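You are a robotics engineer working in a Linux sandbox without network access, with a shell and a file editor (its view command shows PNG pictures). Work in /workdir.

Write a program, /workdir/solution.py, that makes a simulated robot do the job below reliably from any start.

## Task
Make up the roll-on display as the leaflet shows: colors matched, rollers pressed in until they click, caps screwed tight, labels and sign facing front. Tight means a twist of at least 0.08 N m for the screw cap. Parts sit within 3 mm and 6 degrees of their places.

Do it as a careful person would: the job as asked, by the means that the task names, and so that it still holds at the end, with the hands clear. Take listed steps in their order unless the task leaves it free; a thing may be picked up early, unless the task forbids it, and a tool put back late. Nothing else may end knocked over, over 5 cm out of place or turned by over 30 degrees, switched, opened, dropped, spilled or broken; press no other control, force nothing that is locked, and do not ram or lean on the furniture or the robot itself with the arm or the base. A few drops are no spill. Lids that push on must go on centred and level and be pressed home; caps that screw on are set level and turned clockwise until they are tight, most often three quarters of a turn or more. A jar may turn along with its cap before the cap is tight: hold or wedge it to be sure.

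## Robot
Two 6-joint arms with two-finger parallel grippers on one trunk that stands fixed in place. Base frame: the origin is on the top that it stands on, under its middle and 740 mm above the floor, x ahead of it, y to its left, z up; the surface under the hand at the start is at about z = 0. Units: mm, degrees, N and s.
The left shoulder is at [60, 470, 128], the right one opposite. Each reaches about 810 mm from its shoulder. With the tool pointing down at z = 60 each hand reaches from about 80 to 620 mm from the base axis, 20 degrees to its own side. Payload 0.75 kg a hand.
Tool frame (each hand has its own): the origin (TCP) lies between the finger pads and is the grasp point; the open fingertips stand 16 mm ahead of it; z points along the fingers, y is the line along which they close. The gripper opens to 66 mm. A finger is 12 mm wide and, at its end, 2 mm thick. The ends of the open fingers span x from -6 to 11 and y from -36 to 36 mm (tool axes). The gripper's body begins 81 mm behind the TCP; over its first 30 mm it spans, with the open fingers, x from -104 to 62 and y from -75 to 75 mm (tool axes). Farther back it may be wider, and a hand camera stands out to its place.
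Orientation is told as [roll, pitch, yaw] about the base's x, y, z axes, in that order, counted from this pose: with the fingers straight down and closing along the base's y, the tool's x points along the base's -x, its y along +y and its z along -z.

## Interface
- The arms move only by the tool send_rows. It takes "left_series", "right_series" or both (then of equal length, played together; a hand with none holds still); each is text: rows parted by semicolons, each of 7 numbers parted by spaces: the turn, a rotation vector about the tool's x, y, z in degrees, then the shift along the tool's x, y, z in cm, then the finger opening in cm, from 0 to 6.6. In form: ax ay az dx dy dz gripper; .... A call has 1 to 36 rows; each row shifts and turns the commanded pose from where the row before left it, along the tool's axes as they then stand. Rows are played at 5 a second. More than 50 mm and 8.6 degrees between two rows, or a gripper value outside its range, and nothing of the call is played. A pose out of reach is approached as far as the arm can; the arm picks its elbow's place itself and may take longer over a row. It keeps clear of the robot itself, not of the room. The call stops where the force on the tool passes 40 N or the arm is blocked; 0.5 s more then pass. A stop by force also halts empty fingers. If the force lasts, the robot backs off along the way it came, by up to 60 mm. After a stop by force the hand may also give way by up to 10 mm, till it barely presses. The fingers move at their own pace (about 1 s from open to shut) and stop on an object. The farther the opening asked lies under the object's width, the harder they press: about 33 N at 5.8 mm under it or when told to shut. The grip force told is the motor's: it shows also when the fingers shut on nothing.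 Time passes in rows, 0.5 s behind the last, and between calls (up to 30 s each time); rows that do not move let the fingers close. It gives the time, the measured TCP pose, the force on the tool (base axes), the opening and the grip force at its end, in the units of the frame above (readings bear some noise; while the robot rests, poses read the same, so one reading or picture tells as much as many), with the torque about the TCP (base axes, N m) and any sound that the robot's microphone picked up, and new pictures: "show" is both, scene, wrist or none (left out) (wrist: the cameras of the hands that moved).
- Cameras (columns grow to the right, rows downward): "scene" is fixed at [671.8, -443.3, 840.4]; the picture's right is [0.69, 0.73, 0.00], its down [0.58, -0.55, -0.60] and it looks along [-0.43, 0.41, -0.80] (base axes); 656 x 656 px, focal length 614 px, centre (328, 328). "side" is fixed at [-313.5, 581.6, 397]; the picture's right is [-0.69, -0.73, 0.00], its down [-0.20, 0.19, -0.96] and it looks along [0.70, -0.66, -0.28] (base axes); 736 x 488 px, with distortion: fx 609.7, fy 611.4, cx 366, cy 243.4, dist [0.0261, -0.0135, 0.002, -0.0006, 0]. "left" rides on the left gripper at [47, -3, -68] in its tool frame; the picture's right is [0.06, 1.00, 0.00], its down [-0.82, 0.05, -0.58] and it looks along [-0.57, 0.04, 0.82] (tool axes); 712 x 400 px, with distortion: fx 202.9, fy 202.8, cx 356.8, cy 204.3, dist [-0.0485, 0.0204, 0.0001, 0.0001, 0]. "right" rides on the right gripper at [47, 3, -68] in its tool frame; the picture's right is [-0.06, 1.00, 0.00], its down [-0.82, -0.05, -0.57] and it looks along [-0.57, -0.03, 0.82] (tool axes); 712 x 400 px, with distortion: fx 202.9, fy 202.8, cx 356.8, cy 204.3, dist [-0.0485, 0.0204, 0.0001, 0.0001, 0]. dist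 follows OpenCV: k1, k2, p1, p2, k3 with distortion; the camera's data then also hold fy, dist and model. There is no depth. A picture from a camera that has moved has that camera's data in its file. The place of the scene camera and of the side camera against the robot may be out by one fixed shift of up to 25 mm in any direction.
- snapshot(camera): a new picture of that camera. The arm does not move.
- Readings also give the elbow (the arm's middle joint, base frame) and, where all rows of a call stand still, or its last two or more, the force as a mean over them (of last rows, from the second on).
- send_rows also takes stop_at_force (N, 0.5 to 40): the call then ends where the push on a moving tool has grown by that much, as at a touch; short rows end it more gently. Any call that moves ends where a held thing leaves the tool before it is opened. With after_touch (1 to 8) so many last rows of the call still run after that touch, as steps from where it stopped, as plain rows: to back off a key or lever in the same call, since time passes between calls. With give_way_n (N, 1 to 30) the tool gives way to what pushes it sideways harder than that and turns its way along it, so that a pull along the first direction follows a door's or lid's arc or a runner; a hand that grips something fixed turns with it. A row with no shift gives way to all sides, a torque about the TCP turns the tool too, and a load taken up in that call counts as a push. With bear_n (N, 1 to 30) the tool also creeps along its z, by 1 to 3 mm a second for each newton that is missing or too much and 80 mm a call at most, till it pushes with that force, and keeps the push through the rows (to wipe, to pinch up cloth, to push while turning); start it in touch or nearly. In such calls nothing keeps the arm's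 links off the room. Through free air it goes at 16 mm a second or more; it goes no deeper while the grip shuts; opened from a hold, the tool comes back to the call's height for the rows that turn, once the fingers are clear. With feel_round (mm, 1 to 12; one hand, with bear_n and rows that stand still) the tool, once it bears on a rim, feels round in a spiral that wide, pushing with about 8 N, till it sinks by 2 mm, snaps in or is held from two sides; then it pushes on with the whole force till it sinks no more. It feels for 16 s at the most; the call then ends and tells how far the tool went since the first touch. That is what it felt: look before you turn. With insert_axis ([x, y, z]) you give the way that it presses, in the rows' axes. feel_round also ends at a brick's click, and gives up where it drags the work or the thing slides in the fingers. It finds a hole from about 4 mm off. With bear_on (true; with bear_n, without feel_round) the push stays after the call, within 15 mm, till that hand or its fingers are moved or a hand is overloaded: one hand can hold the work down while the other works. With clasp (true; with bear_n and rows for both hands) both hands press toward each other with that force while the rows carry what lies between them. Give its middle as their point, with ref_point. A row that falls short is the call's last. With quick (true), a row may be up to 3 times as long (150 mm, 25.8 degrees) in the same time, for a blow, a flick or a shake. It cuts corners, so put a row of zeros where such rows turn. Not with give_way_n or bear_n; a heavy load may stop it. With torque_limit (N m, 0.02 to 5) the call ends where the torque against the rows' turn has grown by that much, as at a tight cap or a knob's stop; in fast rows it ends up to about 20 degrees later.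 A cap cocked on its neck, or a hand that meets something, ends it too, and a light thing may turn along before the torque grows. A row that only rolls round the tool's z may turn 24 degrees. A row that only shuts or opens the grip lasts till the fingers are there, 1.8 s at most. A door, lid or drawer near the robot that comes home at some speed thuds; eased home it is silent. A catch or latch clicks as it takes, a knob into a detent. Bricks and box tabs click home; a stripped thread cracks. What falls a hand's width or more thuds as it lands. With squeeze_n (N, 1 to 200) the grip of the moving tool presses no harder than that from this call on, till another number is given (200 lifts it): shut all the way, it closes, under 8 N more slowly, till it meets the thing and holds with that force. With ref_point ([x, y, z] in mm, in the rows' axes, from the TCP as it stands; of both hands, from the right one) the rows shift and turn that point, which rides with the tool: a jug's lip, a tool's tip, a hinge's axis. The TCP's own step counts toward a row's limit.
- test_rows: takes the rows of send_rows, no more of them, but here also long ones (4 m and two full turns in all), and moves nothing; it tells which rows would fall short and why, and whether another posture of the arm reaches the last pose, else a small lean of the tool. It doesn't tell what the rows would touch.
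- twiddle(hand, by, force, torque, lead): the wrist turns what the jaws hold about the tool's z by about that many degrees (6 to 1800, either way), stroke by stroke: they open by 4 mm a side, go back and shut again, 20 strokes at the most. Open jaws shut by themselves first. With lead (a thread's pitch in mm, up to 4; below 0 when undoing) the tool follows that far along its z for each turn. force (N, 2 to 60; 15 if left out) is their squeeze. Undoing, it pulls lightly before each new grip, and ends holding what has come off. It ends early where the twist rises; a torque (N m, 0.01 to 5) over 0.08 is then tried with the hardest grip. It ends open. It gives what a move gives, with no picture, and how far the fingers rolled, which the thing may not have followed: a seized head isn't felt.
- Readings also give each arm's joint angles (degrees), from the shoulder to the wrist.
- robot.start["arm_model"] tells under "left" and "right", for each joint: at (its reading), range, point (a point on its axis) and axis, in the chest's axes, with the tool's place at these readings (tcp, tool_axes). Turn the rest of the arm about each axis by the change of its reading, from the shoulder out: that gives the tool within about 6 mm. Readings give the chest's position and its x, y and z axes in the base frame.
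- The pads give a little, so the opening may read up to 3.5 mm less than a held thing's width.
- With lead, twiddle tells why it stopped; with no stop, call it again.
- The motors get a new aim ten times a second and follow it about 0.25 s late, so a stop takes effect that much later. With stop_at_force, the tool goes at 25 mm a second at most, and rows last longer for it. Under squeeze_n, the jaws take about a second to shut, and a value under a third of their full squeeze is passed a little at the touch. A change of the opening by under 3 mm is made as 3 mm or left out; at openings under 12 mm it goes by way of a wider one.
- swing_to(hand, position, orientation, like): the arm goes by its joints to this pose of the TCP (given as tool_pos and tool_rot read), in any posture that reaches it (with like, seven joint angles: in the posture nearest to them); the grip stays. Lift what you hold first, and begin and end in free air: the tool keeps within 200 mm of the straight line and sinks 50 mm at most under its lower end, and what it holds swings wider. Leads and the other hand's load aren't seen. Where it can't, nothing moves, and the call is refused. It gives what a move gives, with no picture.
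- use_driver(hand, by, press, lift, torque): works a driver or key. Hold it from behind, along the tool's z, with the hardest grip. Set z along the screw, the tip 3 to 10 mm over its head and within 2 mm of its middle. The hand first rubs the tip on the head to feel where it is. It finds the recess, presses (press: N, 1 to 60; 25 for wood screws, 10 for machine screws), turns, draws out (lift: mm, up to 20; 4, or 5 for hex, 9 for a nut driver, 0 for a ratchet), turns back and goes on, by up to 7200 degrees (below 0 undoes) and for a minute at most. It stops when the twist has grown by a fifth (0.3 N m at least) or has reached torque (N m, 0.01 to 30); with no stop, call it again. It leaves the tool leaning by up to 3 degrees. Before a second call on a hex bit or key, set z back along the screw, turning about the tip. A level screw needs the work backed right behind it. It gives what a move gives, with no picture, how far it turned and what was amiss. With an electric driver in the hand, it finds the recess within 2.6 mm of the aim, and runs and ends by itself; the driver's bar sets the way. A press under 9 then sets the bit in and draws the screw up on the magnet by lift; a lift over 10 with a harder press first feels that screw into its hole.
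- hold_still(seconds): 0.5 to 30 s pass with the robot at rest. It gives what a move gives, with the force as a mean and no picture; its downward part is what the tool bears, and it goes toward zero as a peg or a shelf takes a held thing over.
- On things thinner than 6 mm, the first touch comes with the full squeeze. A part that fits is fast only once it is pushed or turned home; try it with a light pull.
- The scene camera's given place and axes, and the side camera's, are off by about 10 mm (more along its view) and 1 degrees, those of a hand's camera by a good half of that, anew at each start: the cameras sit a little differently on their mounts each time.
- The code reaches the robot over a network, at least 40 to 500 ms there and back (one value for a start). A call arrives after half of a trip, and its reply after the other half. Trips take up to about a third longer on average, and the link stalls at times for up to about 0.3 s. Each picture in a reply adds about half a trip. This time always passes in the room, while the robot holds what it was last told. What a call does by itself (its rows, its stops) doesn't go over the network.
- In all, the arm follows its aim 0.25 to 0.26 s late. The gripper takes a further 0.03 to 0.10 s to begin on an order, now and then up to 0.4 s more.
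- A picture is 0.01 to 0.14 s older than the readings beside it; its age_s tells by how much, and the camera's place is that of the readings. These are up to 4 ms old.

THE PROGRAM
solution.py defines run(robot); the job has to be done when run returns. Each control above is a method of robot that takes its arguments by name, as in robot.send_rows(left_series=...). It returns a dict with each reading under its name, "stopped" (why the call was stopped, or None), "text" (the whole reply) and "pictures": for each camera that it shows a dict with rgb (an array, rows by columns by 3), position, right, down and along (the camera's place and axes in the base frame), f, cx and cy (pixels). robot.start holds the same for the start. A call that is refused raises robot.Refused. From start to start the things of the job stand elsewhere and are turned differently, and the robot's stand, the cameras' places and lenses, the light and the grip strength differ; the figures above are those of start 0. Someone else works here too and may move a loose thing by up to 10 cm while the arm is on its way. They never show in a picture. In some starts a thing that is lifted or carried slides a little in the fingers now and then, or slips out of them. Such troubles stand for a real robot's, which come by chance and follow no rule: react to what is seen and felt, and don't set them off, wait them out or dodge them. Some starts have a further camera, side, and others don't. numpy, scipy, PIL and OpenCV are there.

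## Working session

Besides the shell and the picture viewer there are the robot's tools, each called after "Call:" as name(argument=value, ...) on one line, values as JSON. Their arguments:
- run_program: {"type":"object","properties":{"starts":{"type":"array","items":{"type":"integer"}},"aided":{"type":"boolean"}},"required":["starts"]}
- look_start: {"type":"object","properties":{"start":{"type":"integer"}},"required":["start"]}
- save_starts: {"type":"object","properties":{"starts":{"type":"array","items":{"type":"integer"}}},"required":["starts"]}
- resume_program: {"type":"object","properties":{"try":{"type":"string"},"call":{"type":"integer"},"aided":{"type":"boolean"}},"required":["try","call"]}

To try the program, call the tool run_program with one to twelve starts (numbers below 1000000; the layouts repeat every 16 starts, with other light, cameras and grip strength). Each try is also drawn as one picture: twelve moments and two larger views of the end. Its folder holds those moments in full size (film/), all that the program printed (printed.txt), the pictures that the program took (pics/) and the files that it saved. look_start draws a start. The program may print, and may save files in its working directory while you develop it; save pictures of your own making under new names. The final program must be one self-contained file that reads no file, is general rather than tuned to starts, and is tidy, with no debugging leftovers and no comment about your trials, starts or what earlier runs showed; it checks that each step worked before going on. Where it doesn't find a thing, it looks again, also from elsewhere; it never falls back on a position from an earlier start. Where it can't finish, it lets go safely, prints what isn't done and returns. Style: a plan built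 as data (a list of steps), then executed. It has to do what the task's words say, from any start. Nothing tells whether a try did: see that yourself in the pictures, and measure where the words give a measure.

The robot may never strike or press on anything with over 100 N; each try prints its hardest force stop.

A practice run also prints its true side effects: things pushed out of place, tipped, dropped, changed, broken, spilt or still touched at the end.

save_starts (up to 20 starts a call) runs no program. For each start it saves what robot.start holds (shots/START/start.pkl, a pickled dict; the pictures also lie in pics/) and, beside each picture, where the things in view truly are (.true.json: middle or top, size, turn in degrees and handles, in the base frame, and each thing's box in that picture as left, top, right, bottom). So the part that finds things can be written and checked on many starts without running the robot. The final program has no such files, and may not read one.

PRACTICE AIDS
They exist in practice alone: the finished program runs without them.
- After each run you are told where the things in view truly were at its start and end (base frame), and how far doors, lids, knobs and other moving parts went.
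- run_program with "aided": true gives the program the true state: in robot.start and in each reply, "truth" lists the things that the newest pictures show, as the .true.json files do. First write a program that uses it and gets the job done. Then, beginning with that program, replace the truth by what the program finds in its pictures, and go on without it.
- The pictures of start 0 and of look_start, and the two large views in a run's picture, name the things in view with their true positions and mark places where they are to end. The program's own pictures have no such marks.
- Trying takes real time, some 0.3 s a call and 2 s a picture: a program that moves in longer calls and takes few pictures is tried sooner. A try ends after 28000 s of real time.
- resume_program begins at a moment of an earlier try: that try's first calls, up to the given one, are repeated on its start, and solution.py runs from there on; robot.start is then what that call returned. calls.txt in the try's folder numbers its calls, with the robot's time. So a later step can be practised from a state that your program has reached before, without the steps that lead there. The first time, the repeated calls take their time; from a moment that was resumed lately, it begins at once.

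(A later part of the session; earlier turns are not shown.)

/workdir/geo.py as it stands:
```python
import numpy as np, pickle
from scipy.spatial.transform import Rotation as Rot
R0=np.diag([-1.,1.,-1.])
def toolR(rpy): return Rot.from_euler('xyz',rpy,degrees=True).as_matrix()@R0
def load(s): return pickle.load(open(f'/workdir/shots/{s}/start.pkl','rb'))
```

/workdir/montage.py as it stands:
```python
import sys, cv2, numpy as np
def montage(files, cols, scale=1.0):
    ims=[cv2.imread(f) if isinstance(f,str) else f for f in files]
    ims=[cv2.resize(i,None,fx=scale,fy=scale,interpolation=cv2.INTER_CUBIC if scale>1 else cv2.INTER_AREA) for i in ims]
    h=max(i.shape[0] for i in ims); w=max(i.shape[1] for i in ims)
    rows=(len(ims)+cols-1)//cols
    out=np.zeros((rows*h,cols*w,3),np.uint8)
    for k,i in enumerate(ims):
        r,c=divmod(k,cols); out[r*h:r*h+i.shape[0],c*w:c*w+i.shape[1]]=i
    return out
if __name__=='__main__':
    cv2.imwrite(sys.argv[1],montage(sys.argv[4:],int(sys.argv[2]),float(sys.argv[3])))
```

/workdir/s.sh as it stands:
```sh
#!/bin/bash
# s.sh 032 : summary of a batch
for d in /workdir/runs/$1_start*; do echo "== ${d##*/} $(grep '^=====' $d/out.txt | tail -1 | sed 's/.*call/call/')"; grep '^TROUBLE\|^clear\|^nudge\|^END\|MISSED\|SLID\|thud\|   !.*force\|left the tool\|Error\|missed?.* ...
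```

Call:
run_program(starts=[16,17,18,19,20,21,22,23,24,29,30,31])

```text
start 16: the program ran to its end; ended at 2401 s after 1242 calls; force stops 0; side effects: none; picture: runs/037_start16/film.png
truly, at the start (base frame, mm): lavender oil bottle middle [389.0, 362.0, 38.0], turned -126.0 degrees; rose oil bottle middle [455.0, 13.0, 38.0], turned -28.0 degrees; orange oil bottle middle [214.0, 190.0, 38.0], turned 60.0 degrees; lemon oil bottle middle [252.0, 262.0, 38.0], turned 94.0 degrees; mint oil bottle middle [318.0, 281.0, 38.0], turned -136.0 degrees; juniper oil bottle middle [498.0, 329.0, 38.0], turned 65.0 degrees; wooden sign middle [431.0, -367.0, 76.0], turned -83.0 degrees; roller plug middle [92.0, -247.0, 9.0], turned 52.0 degrees; screw cap middle [344.0, -364.0, 17.0], turned -128.0 degrees; roller plug middle [279.0, -177.0, 9.0], turned -29.0 degrees; screw cap middle [142.0, -363.0, 17.0], turned -100.0 degrees; roller plug middle [388.0, 196.0, 9.0], turned -7.0 degrees; screw cap middle [249.0, -263.0, 17.0], turned -86.0 degrees; roller plug middle [463.0, 144.0, 9.0], turned -138.0 degrees; screw cap middle [307.0, -447.0, 17.0], turned -125.0 degrees; roller plug middle [457.0, -81.0, 9.0], turned 33.0 degrees
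truly, at the end (base frame, mm): lavender oil bottle middle [350.0, 116.0, 46.0], turned -90.0 degrees; rose oil bottle middle [350.0, 57.0, 46.0], turned -92.0 degrees; orange oil bottle middle [350.0, -1.0, 46.0], turned -93.0 degrees; lemon oil bottle middle [350.0, -59.0, 46.0], turned -92.0 degrees; mint oil bottle middle [350.0, -117.0, 46.0], turned -92.0 degrees; juniper oil bottle middle [350.0, -175.0, 46.0], turned -92.0 degrees; wooden sign middle [395.0, -30.0, 78.0], turned -90.0 degrees; roller plug middle [350.0, 116.0, 89.0], turned -157.0 degrees; screw cap middle [350.0, 116.0, 90.0], turned 158.0 degrees; roller plug middle [350.0, 57.0, 89.0], turned -159.0 degrees; screw cap middle [350.0, 57.0, 90.0], turned -147.0 degrees; roller plug middle [350.0, -1.0, 89.0], turned 149.0 degrees; screw cap middle [350.0, -1.0, 90.0], turned 166.0 degrees; roller plug middle [350.0, -59.0, 89.0], turned 161.0 degrees; screw cap middle [350.0, -59.0, 90.0], turned 142.0 degrees; roller plug middle [350.0, -117.0, 89.0], turned -164.0 degrees
The display is made up.

start 17: the program ran to its end; ended at 1835 s after 1131 calls; force stops 0; side effects: none; picture: runs/037_start17/film.png
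truly, at the start (base frame, mm): lavender oil bottle middle [146.0, 16.0, 38.0], turned -143.0 degrees; rose oil bottle middle [161.0, -52.0, 38.0], turned 178.0 degrees; orange oil bottle middle [513.0, 311.0, 38.0], turned -150.0 degrees; lemon oil bottle middle [289.0, 254.0, 38.0], turned -146.0 degrees; mint oil bottle middle [353.0, 264.0, 38.0], turned 153.0 degrees; juniper oil bottle middle [289.0, 396.0, 38.0], turned 120.0 degrees; wooden sign middle [520.0, -329.0, 76.0], turned -101.0 degrees; roller plug middle [423.0, 195.0, 9.0], turned -91.0 degrees; screw cap middle [179.0, -251.0, 17.0], turned -102.0 degrees; roller plug middle [428.0, -269.0, 9.0], turned -7.0 degrees; screw cap middle [173.0, -314.0, 17.0], turned -107.0 degrees; roller plug middle [448.0, -167.0, 9.0], turned 113.0 degrees; screw cap middle [229.0, -283.0, 14.0], turned 91.0 degrees; roller plug middle [329.0, 205.0, 9.0], turned 165.0 degrees; screw cap middle [200.0, -418.0, 17.0], turned -102.0 degrees; roller plug middle [295.0, 150.0, 9.0], turned -179.0 degrees
truly, at the end (base frame, mm): lavender oil bottle middle [350.0, 115.0, 46.0], turned -91.0 degrees; rose oil bottle middle [350.0, 57.0, 46.0], turned -92.0 degrees; orange oil bottle middle [350.0, -1.0, 46.0], turned -93.0 degrees; lemon oil bottle middle [350.0, -59.0, 46.0], turned -92.0 degrees; mint oil bottle middle [350.0, -117.0, 46.0], turned -90.0 degrees; juniper oil bottle middle [350.0, -175.0, 46.0], turned -90.0 degrees; wooden sign middle [395.0, -29.0, 78.0], turned -90.0 degrees; roller plug middle [350.0, 115.0, 89.0], turned 124.0 degrees; screw cap middle [350.0, 115.0, 90.0], turned -177.0 degrees; roller plug middle [350.0, 57.0, 89.0], turned -178.0 degrees; screw cap middle [350.0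, 57.0, 90.0], turned -49.0 degrees; roller plug middle [350.0, -1.0, 89.0], turned -156.0 degrees; screw cap middle [350.0, -1.0, 90.0], turned -18.0 degrees; roller plug middle [350.0, -59.0, 89.0], turned 145.0 degrees; screw cap middle [350.0, -59.0, 90.0], turned 91.0 degrees; roller plug middle [350.0, -117.0, 89.0], turned 171.0 degrees
The display is made up.

start 18: the program ran to its end; ended at 2313 s after 1182 calls; force stops 0; side effects: none; picture: runs/037_start18/film.png
truly, at the start (base frame, mm): lavender oil bottle middle [283.0, 273.0, 38.0], turned 107.0 degrees; rose oil bottle middle [96.0, 13.0, 38.0], turned -15.0 degrees; orange oil bottle middle [453.0, 391.0, 38.0], turned -5.0 degrees; lemon oil bottle middle [204.0, 216.0, 38.0], turned 102.0 degrees; mint oil bottle middle [220.0, 340.0, 38.0], turned 48.0 degrees; juniper oil bottle middle [245.0, 401.0, 38.0], turned -84.0 degrees; wooden sign middle [423.0, -364.0, 76.0], turned -79.0 degrees; roller plug middle [112.0, -96.0, 9.0], turned -37.0 degrees; screw cap middle [340.0, -379.0, 17.0], turned -97.0 degrees; roller plug middle [383.0, -468.0, 9.0], turned -34.0 degrees; screw cap middle [220.0, -452.0, 17.0], turned -99.0 degrees; roller plug middle [443.0, -32.0, 9.0], turned -41.0 degrees; screw cap middle [112.0, -241.0, 17.0], turned -100.0 degrees; roller plug middle [425.0, 212.0, 9.0], turned 154.0 degrees; screw cap middle [271.0, -467.0, 17.0], turned -67.0 degrees; roller plug middle [160.0, -56.0, 9.0], turned 105.0 degrees
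truly, at the end (base frame, mm): lavender oil bottle middle [350.0, 115.0, 46.0], turned -90.0 degrees; rose oil bottle middle [350.0, 57.0, 46.0], turned -92.0 degrees; orange oil bottle middle [350.0, -1.0, 46.0], turned -93.0 degrees; lemon oil bottle middle [350.0, -59.0, 46.0], turned -93.0 degrees; mint oil bottle middle [350.0, -117.0, 46.0], turned -92.0 degrees; juniper oil bottle middle [350.0, -174.0, 46.0], turned -90.0 degrees; wooden sign middle [395.0, -29.0, 78.0], turned -90.0 degrees; roller plug middle [350.0, 115.0, 89.0], turned 144.0 degrees; screw cap middle [350.0, 115.0, 90.0], turned 158.0 degrees; roller plug middle [350.0, 57.0, 89.0], turned 171.0 degrees; screw cap middle [350.0, 57.0, 90.0], turned 13.0 degrees; roller plug middle [350.0, -1.0, 89.0], turned -177.0 degrees; screw cap middle [350.0, -1.0, 90.0], turned -57.0 degrees; roller plug middle [350.0, -59.0, 89.0], turned 159.0 degrees; screw cap middle [350.0, -59.0, 90.0], turned 140.0 degrees; roller plug middle [350.0, -117.0, 89.0], turned -148.0 degrees
The display is made up.

start 19: the program ran to its end; ended at 2378 s after 1406 calls; force stops 0; side effects: none; picture: runs/037_start19/film.png
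truly, at the start (base frame, mm): lavender oil bottle middle [137.0, 1.0, 38.0], turned 15.0 degrees; rose oil bottle middle [483.0, 165.0, 38.0], turned -24.0 degrees; orange oil bottle middle [428.0, 215.0, 38.0], turned -106.0 degrees; lemon oil bottle middle [493.0, 96.0, 38.0], turned -73.0 degrees; mint oil bottle middle [139.0, 137.0, 38.0], turned -99.0 degrees; juniper oil bottle middle [95.0, 229.0, 38.0], turned -100.0 degrees; wooden sign middle [451.0, -341.0, 76.0], turned -94.0 degrees; roller plug middle [162.0, -76.0, 9.0], turned -64.0 degrees; screw cap middle [327.0, -303.0, 17.0], turned -91.0 degrees; roller plug middle [562.0, -331.0, 9.0], turned 1.0 degrees; screw cap middle [209.0, -483.0, 14.0], turned 71.0 degrees; roller plug middle [495.0, -3.0, 9.0], turned -46.0 degrees; screw cap middle [206.0, -246.0, 14.0], turned 46.0 degrees; roller plug middle [331.0, -138.0, 9.0], turned 4.0 degrees; screw cap middle [386.0, -508.0, 17.0], turned -58.0 degrees; roller plug middle [427.0, 136.0, 9.0], turned 58.0 degrees
truly, at the end (base frame, mm): lavender oil bottle middle [400.0, 65.0, 46.0], turned -93.0 degrees; rose oil bottle middle [400.0, 7.0, 46.0], turned -93.0 degrees; orange oil bottle middle [400.0, -51.0, 46.0], turned -93.0 degrees; lemon oil bottle middle [400.0, -109.0, 46.0], turned -93.0 degrees; mint oil bottle middle [400.0, -167.0, 46.0], turned -90.0 degrees; juniper oil bottle middle [400.0, -225.0, 46.0], turned -90.0 degrees; wooden sign middle [445.0, -80.0, 78.0], turned -91.0 degrees; roller plug middle [400.0, 65.0, 89.0], turned 142.0 degrees; screw cap middle [400.0, 65.0, 90.0], turned 176.0 degrees; roller plug middle [400.0, 7.0, 89.0], turned 157.0 degrees; screw cap middle [400.0, 7.0, 90.0], turned -3.0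 degrees; roller plug middle [400.0, -51.0, 89.0], turned 127.0 degrees; screw cap middle [400.0, -51.0, 90.0], turned -19.0 degrees; roller plug middle [400.0, -109.0, 89.0], turned -171.0 degrees; screw cap middle [400.0, -109.0, 90.0], turned 164.0 degrees; roller plug middle [400.0, -167.0, 89.0], turned -57.0 degrees
The display is made up.

start 20: the program ran to its end; ended at 2333 s after 1334 calls; force stops 0; side effects: none; picture: runs/037_start20/film.png
truly, at the start (base frame, mm): lavender oil bottle middle [315.0, 280.0, 38.0], turned 109.0 degrees; rose oil bottle middle [98.0, -91.0, 38.0], turned 149.0 degrees; orange oil bottle middle [388.0, -105.0, 38.0], turned 3.0 degrees; lemon oil bottle middle [161.0, 305.0, 38.0], turned -116.0 degrees; mint oil bottle middle [147.0, 226.0, 38.0], turned -155.0 degrees; juniper oil bottle middle [237.0, 321.0, 38.0], turned 92.0 degrees; wooden sign middle [359.0, -338.0, 76.0], turned -129.0 degrees; roller plug middle [248.0, -122.0, 9.0], turned 84.0 degrees; screw cap middle [381.0, -448.0, 17.0], turned -109.0 degrees; roller plug middle [246.0, -69.0, 9.0], turned -135.0 degrees; screw cap middle [212.0, -527.0, 17.0], turned -116.0 degrees; roller plug middle [191.0, 143.0, 9.0], turned -140.0 degrees; screw cap middle [157.0, -342.0, 14.0], turned 155.0 degrees; roller plug middle [31.0, 248.0, 9.0], turned 7.0 degrees; screw cap middle [304.0, -502.0, 17.0], turned -124.0 degrees; roller plug middle [90.0, 62.0, 9.0], turned 26.0 degrees
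truly, at the end (base frame, mm): lavender oil bottle middle [300.0, 65.0, 46.0], turned -92.0 degrees; rose oil bottle middle [300.0, 7.0, 46.0], turned -93.0 degrees; orange oil bottle middle [300.0, -51.0, 46.0], turned -93.0 degrees; lemon oil bottle middle [300.0, -109.0, 46.0], turned -92.0 degrees; mint oil bottle middle [300.0, -167.0, 46.0], turned -93.0 degrees; juniper oil bottle middle [300.0, -225.0, 46.0], turned -91.0 degrees; wooden sign middle [345.0, -79.0, 78.0], turned -90.0 degrees; roller plug middle [300.0, 65.0, 89.0], turned 125.0 degrees; screw cap middle [300.0, 65.0, 90.0], turned -32.0 degrees; roller plug middle [300.0, 7.0, 89.0], turned -158.0 degrees; screw cap middle [300.0, 7.0, 90.0], turned 13.0 degrees; roller plug middle [300.0, -51.0, 89.0], turned 156.0 degrees; screw cap middle [300.0, -51.0, 90.0], turned -1.0 degrees; roller plug middle [300.0, -109.0, 89.0], turned 138.0 degrees; screw cap middle [300.0, -109.0, 90.0], turned 41.0 degrees; roller plug middle [300.0, -167.0, 89.0], turned -153.0 degrees
The display is made up.

start 21: the program ran to its end; ended at 2364 s after 1230 calls; force stops 0; side effects: none; picture: runs/037_start21/film.png
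truly, at the start (base frame, mm): lavender oil bottle middle [204.0, 78.0, 38.0], turned -11.0 degrees; rose oil bottle middle [203.0, 228.0, 38.0], turned 74.0 degrees; orange oil bottle middle [428.0, 121.0, 38.0], turned -172.0 degrees; lemon oil bottle middle [492.0, 171.0, 38.0], turned -51.0 degrees; mint oil bottle middle [408.0, 229.0, 38.0], turned -115.0 degrees; juniper oil bottle middle [188.0, 171.0, 38.0], turned -7.0 degrees; wooden sign middle [442.0, -399.0, 76.0], turned -115.0 degrees; roller plug middle [296.0, 245.0, 9.0], turned 155.0 degrees; screw cap middle [232.0, -387.0, 17.0], turned -84.0 degrees; roller plug middle [495.0, -227.0, 9.0], turned -176.0 degrees; screw cap middle [196.0, -439.0, 14.0], turned -72.0 degrees; roller plug middle [326.0, -193.0, 9.0], turned -47.0 degrees; screw cap middle [205.0, -267.0, 17.0], turned -72.0 degrees; roller plug middle [334.0, 91.0, 9.0], turned 164.0 degrees; screw cap middle [373.0, -499.0, 17.0], turned -84.0 degrees; roller plug middle [159.0, -316.0, 9.0], turned 152.0 degrees
truly, at the end (base frame, mm): lavender oil bottle middle [400.0, 65.0, 46.0], turned -93.0 degrees; rose oil bottle middle [400.0, 7.0, 46.0], turned -93.0 degrees; orange oil bottle middle [400.0, -51.0, 46.0], turned -93.0 degrees; lemon oil bottle middle [400.0, -109.0, 46.0], turned -91.0 degrees; mint oil bottle middle [399.0, -167.0, 46.0], turned -90.0 degrees; juniper oil bottle middle [399.0, -225.0, 46.0], turned -90.0 degrees; wooden sign middle [445.0, -79.0, 78.0], turned -90.0 degrees; roller plug middle [400.0, 65.0, 89.0], turned 131.0 degrees; screw cap middle [400.0, 65.0, 90.0], turned -14.0 degrees; screw cap middle [400.0, 7.0, 90.0], turned -33.0 degrees; roller plug middle [400.0, -51.0, 89.0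], turned 89.0 degrees; screw cap middle [400.0, -51.0, 90.0], turned 16.0 degrees; screw cap middle [400.0, -109.0, 90.0], turned -83.0 degrees; roller plug middle [399.0, -167.0, 89.0], turned -34.0 degrees; screw cap middle [399.0, -167.0, 90.0], turned 96.0 degrees; roller plug middle [399.0, -225.0, 89.0], turned -158.0 degrees
The display is made up.

start 22: the program ran to its end; ended at 2181 s after 1364 calls; force stops 1, the hardest at 47 N; side effects: none; picture: runs/037_start22/film.png
truly, at the start (base frame, mm): lavender oil bottle middle [395.0, 352.0, 38.0], turned -33.0 degrees; rose oil bottle middle [229.0, 310.0, 38.0], turned 103.0 degrees; orange oil bottle middle [134.0, 109.0, 38.0], turned 178.0 degrees; lemon oil bottle middle [330.0, 222.0, 38.0], turned 132.0 degrees; mint oil bottle middle [208.0, 228.0, 38.0], turned 71.0 degrees; juniper oil bottle middle [470.0, 251.0, 38.0], turned -48.0 degrees; wooden sign middle [488.0, -346.0, 76.0], turned -67.0 degrees; roller plug middle [430.0, -53.0, 9.0], turned -117.0 degrees; screw cap middle [345.0, -359.0, 17.0], turned -57.0 degrees; roller plug middle [118.0, -64.0, 9.0], turned -82.0 degrees; screw cap middle [349.0, -493.0, 17.0], turned -64.0 degrees; roller plug middle [296.0, -132.0, 9.0], turned -138.0 degrees; screw cap middle [254.0, -235.0, 17.0], turned -62.0 degrees; roller plug middle [265.0, -37.0, 9.0], turned -26.0 degrees; screw cap middle [402.0, -317.0, 17.0], turned -123.0 degrees; roller plug middle [382.0, -265.0, 9.0], turned -75.0 degrees
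truly, at the end (base frame, mm): lavender oil bottle middle [350.0, 115.0, 46.0], turned -92.0 degrees; rose oil bottle middle [350.0, 57.0, 46.0], turned -91.0 degrees; orange oil bottle middle [350.0, -1.0, 46.0], turned -90.0 degrees; lemon oil bottle middle [350.0, -59.0, 46.0], turned -91.0 degrees; mint oil bottle middle [350.0, -117.0, 46.0], turned -93.0 degrees; juniper oil bottle middle [350.0, -174.0, 46.0], turned -90.0 degrees; wooden sign middle [395.0, -29.0, 78.0], turned -90.0 degrees; roller plug middle [350.0, 115.0, 89.0], turned 120.0 degrees; screw cap middle [350.0, 115.0, 90.0], turned 107.0 degrees; roller plug middle [350.0, 57.0, 89.0], turned 156.0 degrees; screw cap middle [350.0, 57.0, 90.0], turned -170.0 degrees; roller plug middle [350.0, -1.0, 89.0], turned 140.0 degrees; screw cap middle [350.0, -1.0, 90.0], turned 149.0 degrees; roller plug middle [350.0, -59.0, 89.0], turned -161.0 degrees; screw cap middle [350.0, -59.0, 90.0], turned -64.0 degrees; roller plug middle [350.0, -117.0, 89.0], turned -165.0 degrees
The display is made up.

start 23: the program ran to its end; ended at 1888 s after 1200 calls; force stops 0; side effects: none; picture: runs/037_start23/film.png
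truly, at the start (base frame, mm): lavender oil bottle middle [330.0, -80.0, 38.0], turned 103.0 degrees; rose oil bottle middle [471.0, 169.0, 38.0], turned -56.0 degrees; orange oil bottle middle [549.0, 172.0, 38.0], turned 124.0 degrees; lemon oil bottle middle [528.0, 40.0, 38.0], turned 18.0 degrees; mint oil bottle middle [337.0, 19.0, 38.0], turned 53.0 degrees; juniper oil bottle middle [227.0, 341.0, 38.0], turned 102.0 degrees; wooden sign middle [487.0, -402.0, 76.0], turned -73.0 degrees; roller plug middle [192.0, -22.0, 9.0], turned 167.0 degrees; screw cap middle [345.0, -401.0, 17.0], turned -76.0 degrees; roller plug middle [323.0, -226.0, 9.0], turned 167.0 degrees; screw cap middle [197.0, -450.0, 17.0], turned -73.0 degrees; roller plug middle [496.0, -14.0, 9.0], turned -57.0 degrees; screw cap middle [308.0, -310.0, 14.0], turned 59.0 degrees; roller plug middle [325.0, 198.0, 9.0], turned -145.0 degrees; screw cap middle [268.0, -501.0, 14.0], turned -64.0 degrees; roller plug middle [333.0, -132.0, 9.0], turned -178.0 degrees
truly, at the end (base frame, mm): lavender oil bottle middle [400.0, 65.0, 46.0], turned -91.0 degrees; rose oil bottle middle [400.0, 7.0, 46.0], turned -92.0 degrees; orange oil bottle middle [400.0, -51.0, 46.0], turned -93.0 degrees; lemon oil bottle middle [400.0, -109.0, 46.0], turned -91.0 degrees; mint oil bottle middle [400.0, -167.0, 46.0], turned -91.0 degrees; juniper oil bottle middle [400.0, -225.0, 46.0], turned -93.0 degrees; wooden sign middle [445.0, -81.0, 78.0], turned -90.0 degrees; roller plug middle [400.0, 65.0, 89.0], turned 145.0 degrees; screw cap middle [400.0, 65.0, 90.0], turned 57.0 degrees; roller plug middle [400.0, 7.0, 89.0], turned -143.0 degrees; screw cap middle [400.0, 7.0, 90.0],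 turned 31.0 degrees; roller plug middle [400.0, -51.0, 89.0], turned -124.0 degrees; screw cap middle [400.0, -51.0, 90.0], turned -14.0 degrees; roller plug middle [400.0, -109.0, 89.0], turned 165.0 degrees; screw cap middle [400.0, -109.0, 90.0], turned -16.0 degrees; roller plug middle [400.0, -167.0, 89.0], turned -148.0 degrees
The display is made up.

start 24: the program ran to its end; ended at 1986 s after 1136 calls; force stops 0; side effects: none; picture: runs/037_start24/film.png
truly, at the start (base frame, mm): lavender oil bottle middle [189.0, 368.0, 38.0], turned 88.0 degrees; rose oil bottle middle [111.0, 180.0, 38.0], turned 68.0 degrees; orange oil bottle middle [455.0, 45.0, 38.0], turned -162.0 degrees; lemon oil bottle middle [394.0, 495.0, 38.0], turned 75.0 degrees; mint oil bottle middle [445.0, 102.0, 38.0], turned -149.0 degrees; juniper oil bottle middle [287.0, 376.0, 38.0], turned -120.0 degrees; wooden sign middle [400.0, -336.0, 76.0], turned -90.0 degrees; roller plug middle [473.0, 319.0, 9.0], turned -48.0 degrees; screw cap middle [330.0, -351.0, 14.0], turned -93.0 degrees; roller plug middle [157.0, -188.0, 9.0], turned -76.0 degrees; screw cap middle [261.0, -447.0, 17.0], turned -111.0 degrees; roller plug middle [272.0, 11.0, 9.0], turned -78.0 degrees; screw cap middle [167.0, -286.0, 17.0], turned -64.0 degrees; roller plug middle [143.0, 8.0, 9.0], turned 94.0 degrees; screw cap middle [313.0, -429.0, 17.0], turned -59.0 degrees; roller plug middle [455.0, -59.0, 9.0], turned -175.0 degrees
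truly, at the end (base frame, mm): lavender oil bottle middle [350.0, 115.0, 46.0], turned -91.0 degrees; rose oil bottle middle [350.0, 57.0, 46.0], turned -91.0 degrees; orange oil bottle middle [350.0, -1.0, 46.0], turned -93.0 degrees; lemon oil bottle middle [350.0, -59.0, 46.0], turned -91.0 degrees; mint oil bottle middle [350.0, -117.0, 46.0], turned -91.0 degrees; juniper oil bottle middle [350.0, -175.0, 46.0], turned -91.0 degrees; wooden sign middle [395.0, -29.0, 78.0], turned -90.0 degrees; roller plug middle [350.0, 115.0, 89.0], turned 124.0 degrees; screw cap middle [350.0, 115.0, 90.0], turned 31.0 degrees; roller plug middle [350.0, 57.0, 89.0], turned -177.0 degrees; screw cap middle [350.0, 57.0, 90.0], turned 129.0 degrees; roller plug middle [350.0, -1.0, 89.0], turned 135.0 degrees; screw cap middle [350.0, -1.0, 90.0], turned 8.0 degrees; roller plug middle [350.0, -59.0, 89.0], turned -156.0 degrees; screw cap middle [350.0, -59.0, 90.0], turned -180.0 degrees; roller plug middle [350.0, -117.0, 89.0], turned -177.0 degrees
The display is made up.

start 29: the program ran to its end; ended at 2293 s after 1172 calls; force stops 0; side effects: none; picture: runs/037_start29/film.png
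truly, at the start (base frame, mm): lavender oil bottle middle [506.0, 294.0, 38.0], turned 30.0 degrees; rose oil bottle middle [190.0, 347.0, 38.0], turned 12.0 degrees; orange oil bottle middle [400.0, 211.0, 38.0], turned 51.0 degrees; lemon oil bottle middle [340.0, -37.0, 38.0], turned 35.0 degrees; mint oil bottle middle [482.0, 76.0, 38.0], turned 64.0 degrees; juniper oil bottle middle [158.0, 154.0, 38.0], turned -167.0 degrees; wooden sign middle [489.0, -419.0, 76.0], turned -76.0 degrees; roller plug middle [170.0, 24.0, 9.0], turned 21.0 degrees; screw cap middle [467.0, -317.0, 14.0], turned 45.0 degrees; roller plug middle [273.0, 109.0, 9.0], turned -163.0 degrees; screw cap middle [227.0, -424.0, 17.0], turned -77.0 degrees; roller plug middle [251.0, 171.0, 9.0], turned 66.0 degrees; screw cap middle [195.0, -332.0, 14.0], turned -92.0 degrees; roller plug middle [514.0, -67.0, 9.0], turned 19.0 degrees; screw cap middle [409.0, -423.0, 14.0], turned -55.0 degrees; roller plug middle [196.0, -236.0, 9.0], turned 165.0 degrees
truly, at the end (base frame, mm): lavender oil bottle middle [400.0, 65.0, 46.0], turned -91.0 degrees; rose oil bottle middle [400.0, 7.0, 46.0], turned -90.0 degrees; orange oil bottle middle [400.0, -51.0, 46.0], turned -93.0 degrees; lemon oil bottle middle [400.0, -109.0, 46.0], turned -93.0 degrees; mint oil bottle middle [400.0, -167.0, 46.0], turned -92.0 degrees; juniper oil bottle middle [400.0, -225.0, 46.0], turned -92.0 degrees; wooden sign middle [445.0, -79.0, 78.0], turned -90.0 degrees; roller plug middle [400.0, 65.0, 89.0], turned 126.0 degrees; screw cap middle [400.0, 65.0, 90.0], turned -149.0 degrees; roller plug middle [400.0, 7.0, 89.0], turned 140.0 degrees; screw cap middle [400.0, 7.0, 90.0], turned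 -17.0 degrees; roller plug middle [400.0, -51.0, 89.0], turned 167.0 degrees; screw cap middle [400.0, -51.0, 90.0], turned -19.0 degrees; roller plug middle [400.0, -109.0, 89.0], turned 173.0 degrees; screw cap middle [400.0, -109.0, 90.0], turned -19.0 degrees; roller plug middle [400.0, -167.0, 89.0], turned -149.0 degrees
The display is made up.

start 30: the program ran to its end; ended at 2130 s after 1273 calls; force stops 0; side effects: none; picture: runs/037_start30/film.png
truly, at the start (base frame, mm): lavender oil bottle middle [326.0, 238.0, 38.0], turned 74.0 degrees; rose oil bottle middle [312.0, 325.0, 38.0], turned -36.0 degrees; orange oil bottle middle [392.0, 230.0, 38.0], turned 75.0 degrees; lemon oil bottle middle [525.0, 177.0, 38.0], turned 34.0 degrees; mint oil bottle middle [524.0, 362.0, 38.0], turned 32.0 degrees; juniper oil bottle middle [501.0, 56.0, 38.0], turned -33.0 degrees; wooden sign middle [514.0, -385.0, 76.0], turned -101.0 degrees; roller plug middle [441.0, -273.0, 9.0], turned -74.0 degrees; screw cap middle [433.0, -408.0, 17.0], turned -88.0 degrees; roller plug middle [165.0, -137.0, 9.0], turned 148.0 degrees; screw cap middle [220.0, -450.0, 14.0], turned -145.0 degrees; roller plug middle [479.0, -32.0, 9.0], turned 89.0 degrees; screw cap middle [382.0, -391.0, 14.0], turned 153.0 degrees; roller plug middle [329.0, 4.0, 9.0], turned 19.0 degrees; screw cap middle [421.0, -520.0, 17.0], turned -118.0 degrees; roller plug middle [476.0, -90.0, 9.0], turned -43.0 degrees
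truly, at the end (base frame, mm): lavender oil bottle middle [400.0, 65.0, 46.0], turned -93.0 degrees; rose oil bottle middle [400.0, 7.0, 46.0], turned -92.0 degrees; orange oil bottle middle [400.0, -51.0, 46.0], turned -92.0 degrees; lemon oil bottle middle [400.0, -109.0, 46.0], turned -92.0 degrees; mint oil bottle middle [400.0, -167.0, 46.0], turned -92.0 degrees; juniper oil bottle middle [400.0, -225.0, 46.0], turned -92.0 degrees; wooden sign middle [445.0, -80.0, 78.0], turned -90.0 degrees; screw cap middle [400.0, 65.0, 90.0], turned 164.0 degrees; screw cap middle [400.0, 7.0, 90.0], turned -18.0 degrees; roller plug middle [400.0, -51.0, 89.0], turned -139.0 degrees; screw cap middle [400.0, -51.0, 90.0], turned -15.0 degrees; roller plug middle [400.0, -109.0, 89.0], turned -130.0 degrees; screw cap middle [400.0, -109.0, 90.0], turned 16.0 degrees; screw cap middle [400.0, -167.0, 90.0], turned 75.0 degrees; screw cap middle [400.0, -225.0, 90.0], turned 131.0 degrees; sign rest middle [513.0, -385.0, 12.0], turned -101.0 degrees
The display is made up.

start 31: the program ran to its end; ended at 2287 s after 1356 calls; force stops 0; side effects: none; picture: runs/037_start31/film.png
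truly, at the start (base frame, mm): lavender oil bottle middle [190.0, 84.0, 38.0], turned 55.0 degrees; rose oil bottle middle [336.0, 390.0, 38.0], turned 93.0 degrees; orange oil bottle middle [456.0, 123.0, 38.0], turned -35.0 degrees; lemon oil bottle middle [78.0, 210.0, 38.0], turned 18.0 degrees; mint oil bottle middle [243.0, 211.0, 38.0], turned 178.0 degrees; juniper oil bottle middle [466.0, 264.0, 38.0], turned -118.0 degrees; wooden sign middle [458.0, -245.0, 76.0], turned -86.0 degrees; roller plug middle [196.0, 22.0, 9.0], turned 124.0 degrees; screw cap middle [366.0, -273.0, 17.0], turned -63.0 degrees; roller plug middle [124.0, -147.0, 9.0], turned -97.0 degrees; screw cap middle [353.0, -437.0, 17.0], turned -128.0 degrees; roller plug middle [308.0, 208.0, 9.0], turned -4.0 degrees; screw cap middle [203.0, -295.0, 17.0], turned -105.0 degrees; roller plug middle [225.0, -158.0, 9.0], turned -158.0 degrees; screw cap middle [283.0, -405.0, 14.0], turned -7.0 degrees; roller plug middle [161.0, 264.0, 9.0], turned 137.0 degrees
truly, at the end (base frame, mm): lavender oil bottle middle [350.0, 115.0, 46.0], turned -93.0 degrees; rose oil bottle middle [350.0, 57.0, 46.0], turned -91.0 degrees; orange oil bottle middle [350.0, -1.0, 46.0], turned -92.0 degrees; lemon oil bottle middle [349.0, -59.0, 46.0], turned -90.0 degrees; mint oil bottle middle [350.0, -117.0, 46.0], turned -90.0 degrees; juniper oil bottle middle [350.0, -174.0, 46.0], turned -90.0 degrees; wooden sign middle [395.0, -29.0, 78.0], turned -90.0 degrees; screw cap middle [350.0, 115.0, 90.0], turned 162.0 degrees; roller plug middle [350.0, 57.0, 89.0], turned -59.0 degrees; screw cap middle [350.0, 57.0, 90.0], turned 126.0 degrees; roller plug middle [350.0, -1.0, 89.0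], turned 137.0 degrees; screw cap middle [350.0, -1.0, 90.0], turned 178.0 degrees; roller plug middle [349.0, -59.0, 89.0], turned -158.0 degrees; screw cap middle [349.0, -59.0, 90.0], turned 15.0 degrees; screw cap middle [350.0, -117.0, 90.0], turned 149.0 degrees; roller plug middle [350.0, -174.0, 89.0], turned -18.0 degrees
The display is made up.
```

```bash
cd /workdir; ./s.sh 037 110 | grep -v 'SLID\|^[0-9]* clear'
```

```text
== 037_start16 call 1237 wall 1488
1 TROUBLE stand the lavender bottle in its pocket | the lavender bottle has left its place
1 nudge juniper plug left 0.7 [0.7 0.7 0. ] [-0.2 -0.2 -0.9] [423.7 90.3 24.5]
1 TROUBLE screw on the rose cap | the right arm falls short
1 END []
== 037_start17 call 1126 wall 1229
1 END []
== 037_start18 call 1177 wall 1466
2  MISSED the hole juniper bottle
1 missed? rose plug True
1 TROUBLE press in the rose roller | the rose plug has left its place
2  MISSED the hole lavender cap
1  MISSED the hole orange cap
1 END []
== 037_start19 call 1401 wall 1578
1 TROUBLE move the orange plug out of the way | the orange plug lies otherwise than it seemed to
1 TROUBLE screw on the orange cap | the right arm falls short
1 END []
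== 037_start20 call 1329 wall 1522
1 missed? lavender cap True
1 TROUBLE stand the lavender bottle in its pocket | something nearby has been moved
2  MISSED the hole rose bottle
1  ! 232 send_rows {'stopped in row 8 (left hand)': 'the held thing left the tool; the commanded pose is now the
1 TROUBLE stand the lemon bottle in its pocket | the left arm was stopped: stopped in row 8 (left hand): the hel
4  MISSED the hole lemon bottle
1  MISSED the hole juniper plug
1 END []
== 037_start21 call 1225 wall 1521
1  MISSED the hole juniper bottle
1 missed? orange plug True
1 TROUBLE press in the orange roller | the orange plug has left its place
2  MISSED the hole rose cap
1 END []
== 037_start22 call 1359 wall 1413
2 TROUBLE stand the lavender bottle in its pocket | the lavender bottle has left its place
1 TROUBLE stand the rose bottle in its pocket | the rose bottle has left its place
6  MISSED the hole orange bottle
1  MISSED the hole orange plug
1  ! 786 send_rows {'stopped in row 1 (right hand)': 'the force on the tool passed its limit at 47 N (the readin
1 TROUBLE press in the juniper roller | the grip on the juniper plug is not right
1 END []
== 037_start23 call 1195 wall 1260
1  MISSED the hole lavender bottle
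1 missed? juniper plug True
1 TROUBLE press in the juniper roller | the juniper plug has left its place
1 END []
== 037_start24 call 1131 wall 1312
1  MISSED the hole juniper plug
1 END []
== 037_start29 call 1167 wall 1412
1 TROUBLE screw on the lavender cap | the lavender cap has left its place
3  MISSED the hole rose cap
1 END []
== 037_start30 call 1268 wall 1442
2  MISSED the hole mint plug
1 END []
== 037_start31 call 1351 wall 1588
2 TROUBLE press in the lemon roller | the grip on the lemon plug is not right
1 missed? mint plug True
1 TROUBLE press in the mint roller | the mint plug has left its place
1 nudge juniper plug right -2.6 [0. 1. 0.] [-0. -0.5 -0.9] [ 452.2 -160. 24.1]
1 TROUBLE press in the lemon roller | the lemon plug has left its place
1  ! 699 send_rows {'stopped in row 14 (left hand)': 'the held thing left the tool; the commanded pose is now th
1 TROUBLE press in the mint roller | the left arm was stopped: stopped in row 14 (left hand): the held thing lef
1 nudge lemon plug right 12.1 [-1. -0.3 0. ] [ 0. 0. -1.] [ 225.8 -148.5 34.5]
1 missed? lemon plug True
1 TROUBLE press in the lemon roller | the lemon plug lies otherwise than it seemed to
2  MISSED the hole lavender cap
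1 END []
```

```bash
cd /workdir && ls && wc -l src/*.py solution.py && cat s.sh && ls runs 2>/dev/null | tail -5; ls | grep -i try | tail
```

```text
__pycache__
a.txt
b.txt
boxcal.py
build.py
c1.py
c2.py
c3.pkl
c3.py
c4.py
c5.out
c5.py
cal0.pkl
cal1.pkl
dev.py
dv.py
ed.py
ends.pkl
exp
geo.py
k1.py
k2.py
k3.py
k4.py
k5.pkl
k5.py
k6.py
k7.py
kin0.py
lib.py
log.txt
montage.py
o.sh
off.py
out.txt
p1.py
pics
probeS.pkl
rackba.pkl
rackba.py
rect.py
runs
s.sh
sh.py
shots
solution.py
src
src_033
src_037
start0
t1.py
t10.py
t11.py
t2.py
t3.py
t4.py
t5.py
t6.py
t7.py
t8.py
t9.py
v
vis0.py
   166 src/10_base.py
   330 src/20_view.py
   345 src/30_parts.py
   134 src/35_fixtures.py
   162 src/40_arm.py
   130 src/50_room.py
   365 src/60_scene.py
   571 src/70_handling.py
   385 src/80_job.py
  2637 solution.py
  5225 total
#!/bin/bash
# s.sh 032 : summary of a batch
for d in /workdir/runs/$1_start*; do echo "== ${d##*/} $(grep '^=====' $d/out.txt | tail -1 | sed 's/.*call/call/')"; grep '^TROUBLE\|^clear\|^nudge\|^END\|MISSED\|SLID\|thud\|   !.*force\|left the tool\|Error\|missed?.*True' $d/out.txt | sed 's/np.float64//g; s/array//g; s/np\.//g; s/  */ /g; s/SLID.*/SLID/' | cut -c1-${2:-130} | awk '{c[$0]++; if(c[$0]==1) o[n++]=$0} END{for(i=0;i<n;i++) print c[o[i]], o[i]}'; done
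037_start23
037_start24
037_start29
037_start30
037_start31
```

```bash
cd /workdir && cat dv.py && cat exp/head.py && cat build.py
```

```text
import json,glob,pickle,os
from lib import *
from montage import montage
import geo
np.set_printoptions(precision=2,suppress=True,linewidth=200)
class _R: start=geo.load(0)
def mkarms(): return {n:Arm(_R,n) for n in('left','right')}
def pics(run,cal=None):
    A=mkarms(); out=[]
    for f in sorted(glob.glob(f'/workdir/runs/{run}/pics/*.json'),key=lambda f:int(os.path.basename(f).split('_')[0])):
        n=f.split('_')[-1][:-5]
        if n not in A: continue
        c=json.load(open(f)); c['rgb']=cv2.imread(f[:-5]+'.png')[...,::-1]; a=A[n]
        u,_,v=np.linalg.svd(np.stack([c['right'],c['down'],c['along']],1))
        a.q=joint_angles(a.shoulder,pose(u@v,c['position'])@inv(a.nominal_mount))
        if cal: p=np.array(cal[n],float); a.mount=a.nominal_mount@exp6(np.r_[p[:3]*DEG,p[3:6]]); a.offsets=p[6:]*DEG
        v=View(a,c); v.tag=os.path.basename(f)[:-5]; out.append(v)
    return A,out
class Lazy:
    def __init__(s,A,raw,folder): s.A,s.raw,s.folder=A,raw,folder
    def get(s,i):
        if s.raw: return s.raw[i]
        c=pickle.load(open(f'{s.folder}/v{i}.pkl','rb')); c['rgb']=cv2.imdecode(c['rgb'],1); return c
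    def __getitem__(s,i):
        if isinstance(i,slice): return [s[k] for k in range(i.start or 0,i.stop)]
        c=s.get(i); a=s.A[c['arm']]; a.q=c['q']; a.opening=c['opening']; v=View(a,c); v.tag=c['tag']; v.held=c.get('held'); return v
def data(fn):
    if '/' not in fn: fn=f'/workdir/runs/{fn}/data.pkl'
    d=pickle.load(open(fn,'rb')); A=mkarms()
    for n,(m,o) in d['arms'].items(): A[n].mount,A[n].offsets=m,o
    return A,d['rack'],Lazy(A,d['views'],os.path.dirname(fn)),d['extra']
def ortho(v,z,x0,x1,y0,y1,k,F=np.eye(4),grid=50):
    xs=np.arange(x1,x0,-1/k); ys=np.arange(y1,y0,-1/k)
    P=apply(F,np.stack([*np.meshgrid(xs,ys,indexing='ij'),np.full((len(xs),len(ys)),z)],-1))
    im=np.ascontiguousarray(cv2.remap(v.rgb,v.project(P).astype(np.float32),None,cv2.INTER_CUBIC)[...,::-1])
    if grid:
        for x in np.arange(np.ceil(x0/grid)*grid,x1,grid):
            r=int(round((x1-x)*k)); im[min(r,len(im)-1),::4]=(255,255,0); cv2.putText(im,f'{x:g}',(0,r),0,.35,(0,255,255))
        for y in np.arange(np.ceil(y0/grid)*grid,y1,grid):
            c=int(round((y1-y)*k)); im[::4,min(c,im.shape[1]-1)]=(255,255,0); cv2.putText(im,f'{y:g}',(c,10),0,.35,(0,255,255))
    return im
def save(ims,cols,scale=1,fn='m1'): cv2.imwrite(f'/workdir/v/{fn}.png',montage(ims,cols,scale))
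CAL0=dict(left=[-.36,0,.14,.36,-.98,-.07,-.19,-.01,.3,1.09,-.73,.92],right=[-.2,-.13,-.1,1.92,-1.16,3.45,-.15,-.1,.2,.9,-1.17,1.75])
DATA=['011_start9']+[f'012_start{s}' for s in (1,3,4,5,12,13,14)]
def truth(s):
    T={}
    for f in glob.glob(f'/workdir/shots/{s%16}/pics/*.true.json')+glob.glob(f'/workdir/shots/{s%16+16}/pics/*.true.json'):
        for t in json.load(open(f))['things']: T[(t['name'],round(t['centre'][0]/8),round(t['centre'][1]/8))]=t
    out=[]
    for t in T.values():
        if not any(o['name']==t['name'] and norm(np.subtract(o['centre'],t['centre']))<10 for o in out): out.append(t)
    return out
def draw(v,kind,T,im,col=(0,255,0),k=1):
    pts=SHAPES[kind].outline(apply(inv(T),v.eye))[0] if kind in SHAPES else box_outline(SIGN_BOX,apply(inv(T),v.eye))[0]
    for p in v.project(apply(T,pts)): cv2.circle(im,tuple(np.int32((p+.5)*k-.5)),0 if k<2 else 1,col,-1)
def show(run,idx,cols=2,k=1,crop=None,parts=()):
    A,rack,V,extra=data(f'runs/{run}/data.pkl'); ims=[]
    for i in idx:
        v=V[i]; im=np.ascontiguousarray(cv2.resize(np.ascontiguousarray(v.rgb[...,::-1]),None,fx=k,fy=k,interpolation=cv2.INTER_CUBIC)); h=v.held
        if h: draw(v,h[0],v.tool@h[2],im,k=k)
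        for p in parts: draw(v,p[0],extra[p],im,(255,255,0),k)
        if crop: im=im[int(crop[2]*k):int(crop[3]*k),int(crop[0]*k):int(crop[1]*k)].copy()
        im=np.array(im,np.uint8,order='C'); cv2.putText(im,f'{i} c{v.tag} o{v.opening}',(3,14),0,.5,(0,255,255)); ims.append(im)
    save(ims,cols); return A,rack,V,extra
def state(run,n=None):
    fs=sorted(glob.glob(f'/workdir/runs/{run}/state_*.pkl'),key=lambda f:int(f.split('_')[-1][:-4]))
    d=pickle.load(open(fs[n] if n is not None and n<len(fs) else fs[-1] if n is None else f'/workdir/runs/{run}/state_{n}.pkl','rb')); job=Job(_R); job.__dict__.update(d['job'])
    for p,x in zip(job.everything(),d['parts']): p.__dict__.update(x)
    for a,x in zip(job.arms,d['arms']): a.__dict__.update(x); a.held=None
    return job
import sys, pickle, time, copy, traceback, os
np.set_printoptions(precision=1,suppress=True,linewidth=200)
OUT=open('out.txt','w'); LOG=open('log.txt','w'); T0=time.time()
def P(*a): print(*a,file=OUT,flush=True)
note=P
_print=print
def print(*a,**k):
    if k or not str(a[0]).startswith('Could not'): _print(*a,**k)
class Count:
    def __init__(s,robot,n=0): s.r=robot; s.start=robot.start; s.Refused=robot.Refused; s.n=n
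    def __getattr__(s,name):
        def call(**k):
            s.n+=1; r=getattr(s.r,name)(**k)
            extra={x:r[x] for x in r if x not in s.start and x not in ('stopped','text','pictures','truth') and 'mean force' not in x and 'joints allow' not in x and 'stops so far' not in x and r[x]}
            s.last=r
            if 'click' in r['text'] or 'thud' in r['text']: P('   TEXT',[l for l in r['text'].splitlines() if 'click' in l or 'thud' in l])
            if extra or r['stopped']: P('   !',s.n,name,extra,r['stopped'])
            h=k.get('hand') or ('left' if 'left_series' in k else 'right')
            print(s.n,name,h,r['time'],'rows',k.get(h+'_series','').count(';')+1,r[h+'_tool_pos'],r[h+'_tool_rot'],'F',r[h+'_force'],'o',r[h+'_opening'],r[h+'_finger_force'],file=LOG,flush=True)
            return r
        return call
def vdict(v): return dict(arm=v.arm.name,q=v.q,opening=v.opening,rgb=cv2.imencode('.png',v.rgb,[cv2.IMWRITE_PNG_COMPRESSION,1])[1],f=v.focal[0],fy=v.focal[1],cx=v.centre[0]+.5,cy=v.centre[1]+.5,dist=v.distortion,tag=getattr(v,'tag',None),held=getattr(v,'held',None))
VIEWS=[]; _look=Arm.look
def look2(a):
    v=_look(a); v.tag=a.robot.n; v.held=a.held and (a.held.kind,a.held.color,a.grasp); pickle.dump(vdict(v),open(f'v{len(VIEWS)}.pkl','wb')); VIEWS.append(0); P('   pic',len(VIEWS)-1,'call',a.robot.n); return v
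Arm.look=look2
def dump(job):
    pickle.dump(dict(rack=job.rack,arms={a.name:(a.mount,a.offsets) for a in job.arms},views=None,extra={k:p.pose for k,p in job.parts.items()}),open('data.pkl','wb'))
def save_state(job,tag):
    d=dict(n=job.robot.n,job={k:v for k,v in job.__dict__.items() if k not in('robot','arms','parts','sign')},
      arms=[{k:v for k,v in a.__dict__.items() if k not in('robot','reply','held')}|dict(held=a.held and a.held.name) for a in job.arms],
      parts=[{k:v for k,v in p.__dict__.items() if k!='views'} for p in job.everything()])
    pickle.dump(d,open(f'state_{job.robot.n}.pkl','wb')); P('=====',tag,'call',job.robot.n,'wall',round(time.time()-T0))
def load_state(robot,fn):
    d=pickle.load(open(fn,'rb')); job=Job(Count(robot,d['n'])); job.__dict__.update(d['job'])
    for p,x in zip(job.everything(),d['parts']): p.__dict__.update(x)
    for a,x in zip(job.arms,d['arms']):
        a.__dict__.update(x); a.held=next((p for p in job.everything() if p.name==x['held']),None); a.read(robot.start)
    return job
def near_truth(job,p,kind):
    t=job.robot.last.get('truth') or []
    t=t['things'] if isinstance(t,dict) else t
    t=[x for x in t if kind in x['name']]
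    return min(t,key=lambda x:norm(np.subtract(x['centre'],p))) if t else None
def tr(job,kind,T):
    m=middle_of(kind,T) if kind in SHAPES else apply(T,Z*70); t=near_truth(job,m,kind)
    if t: P('   TRUE',kind,'est',m,'true',t['centre'],'tilt',t.get('tilt'),'yaw',t.get('yaw'))
import sys,glob
src=''.join(open(f).read() for f in sorted(glob.glob('/workdir/src/*.py')))
open('/workdir/lib.py','w').write(src+'\n\ndef note(*a): print(*a)\n')
if len(sys.argv)==1: src=''.join(l for l in src.splitlines(True) if not l.rstrip().endswith('#D'))
for f in sys.argv[1:]: src+='\n\n'+open(f).read()
open('/workdir/solution.py','w').write(src.rstrip()+'\n')
```

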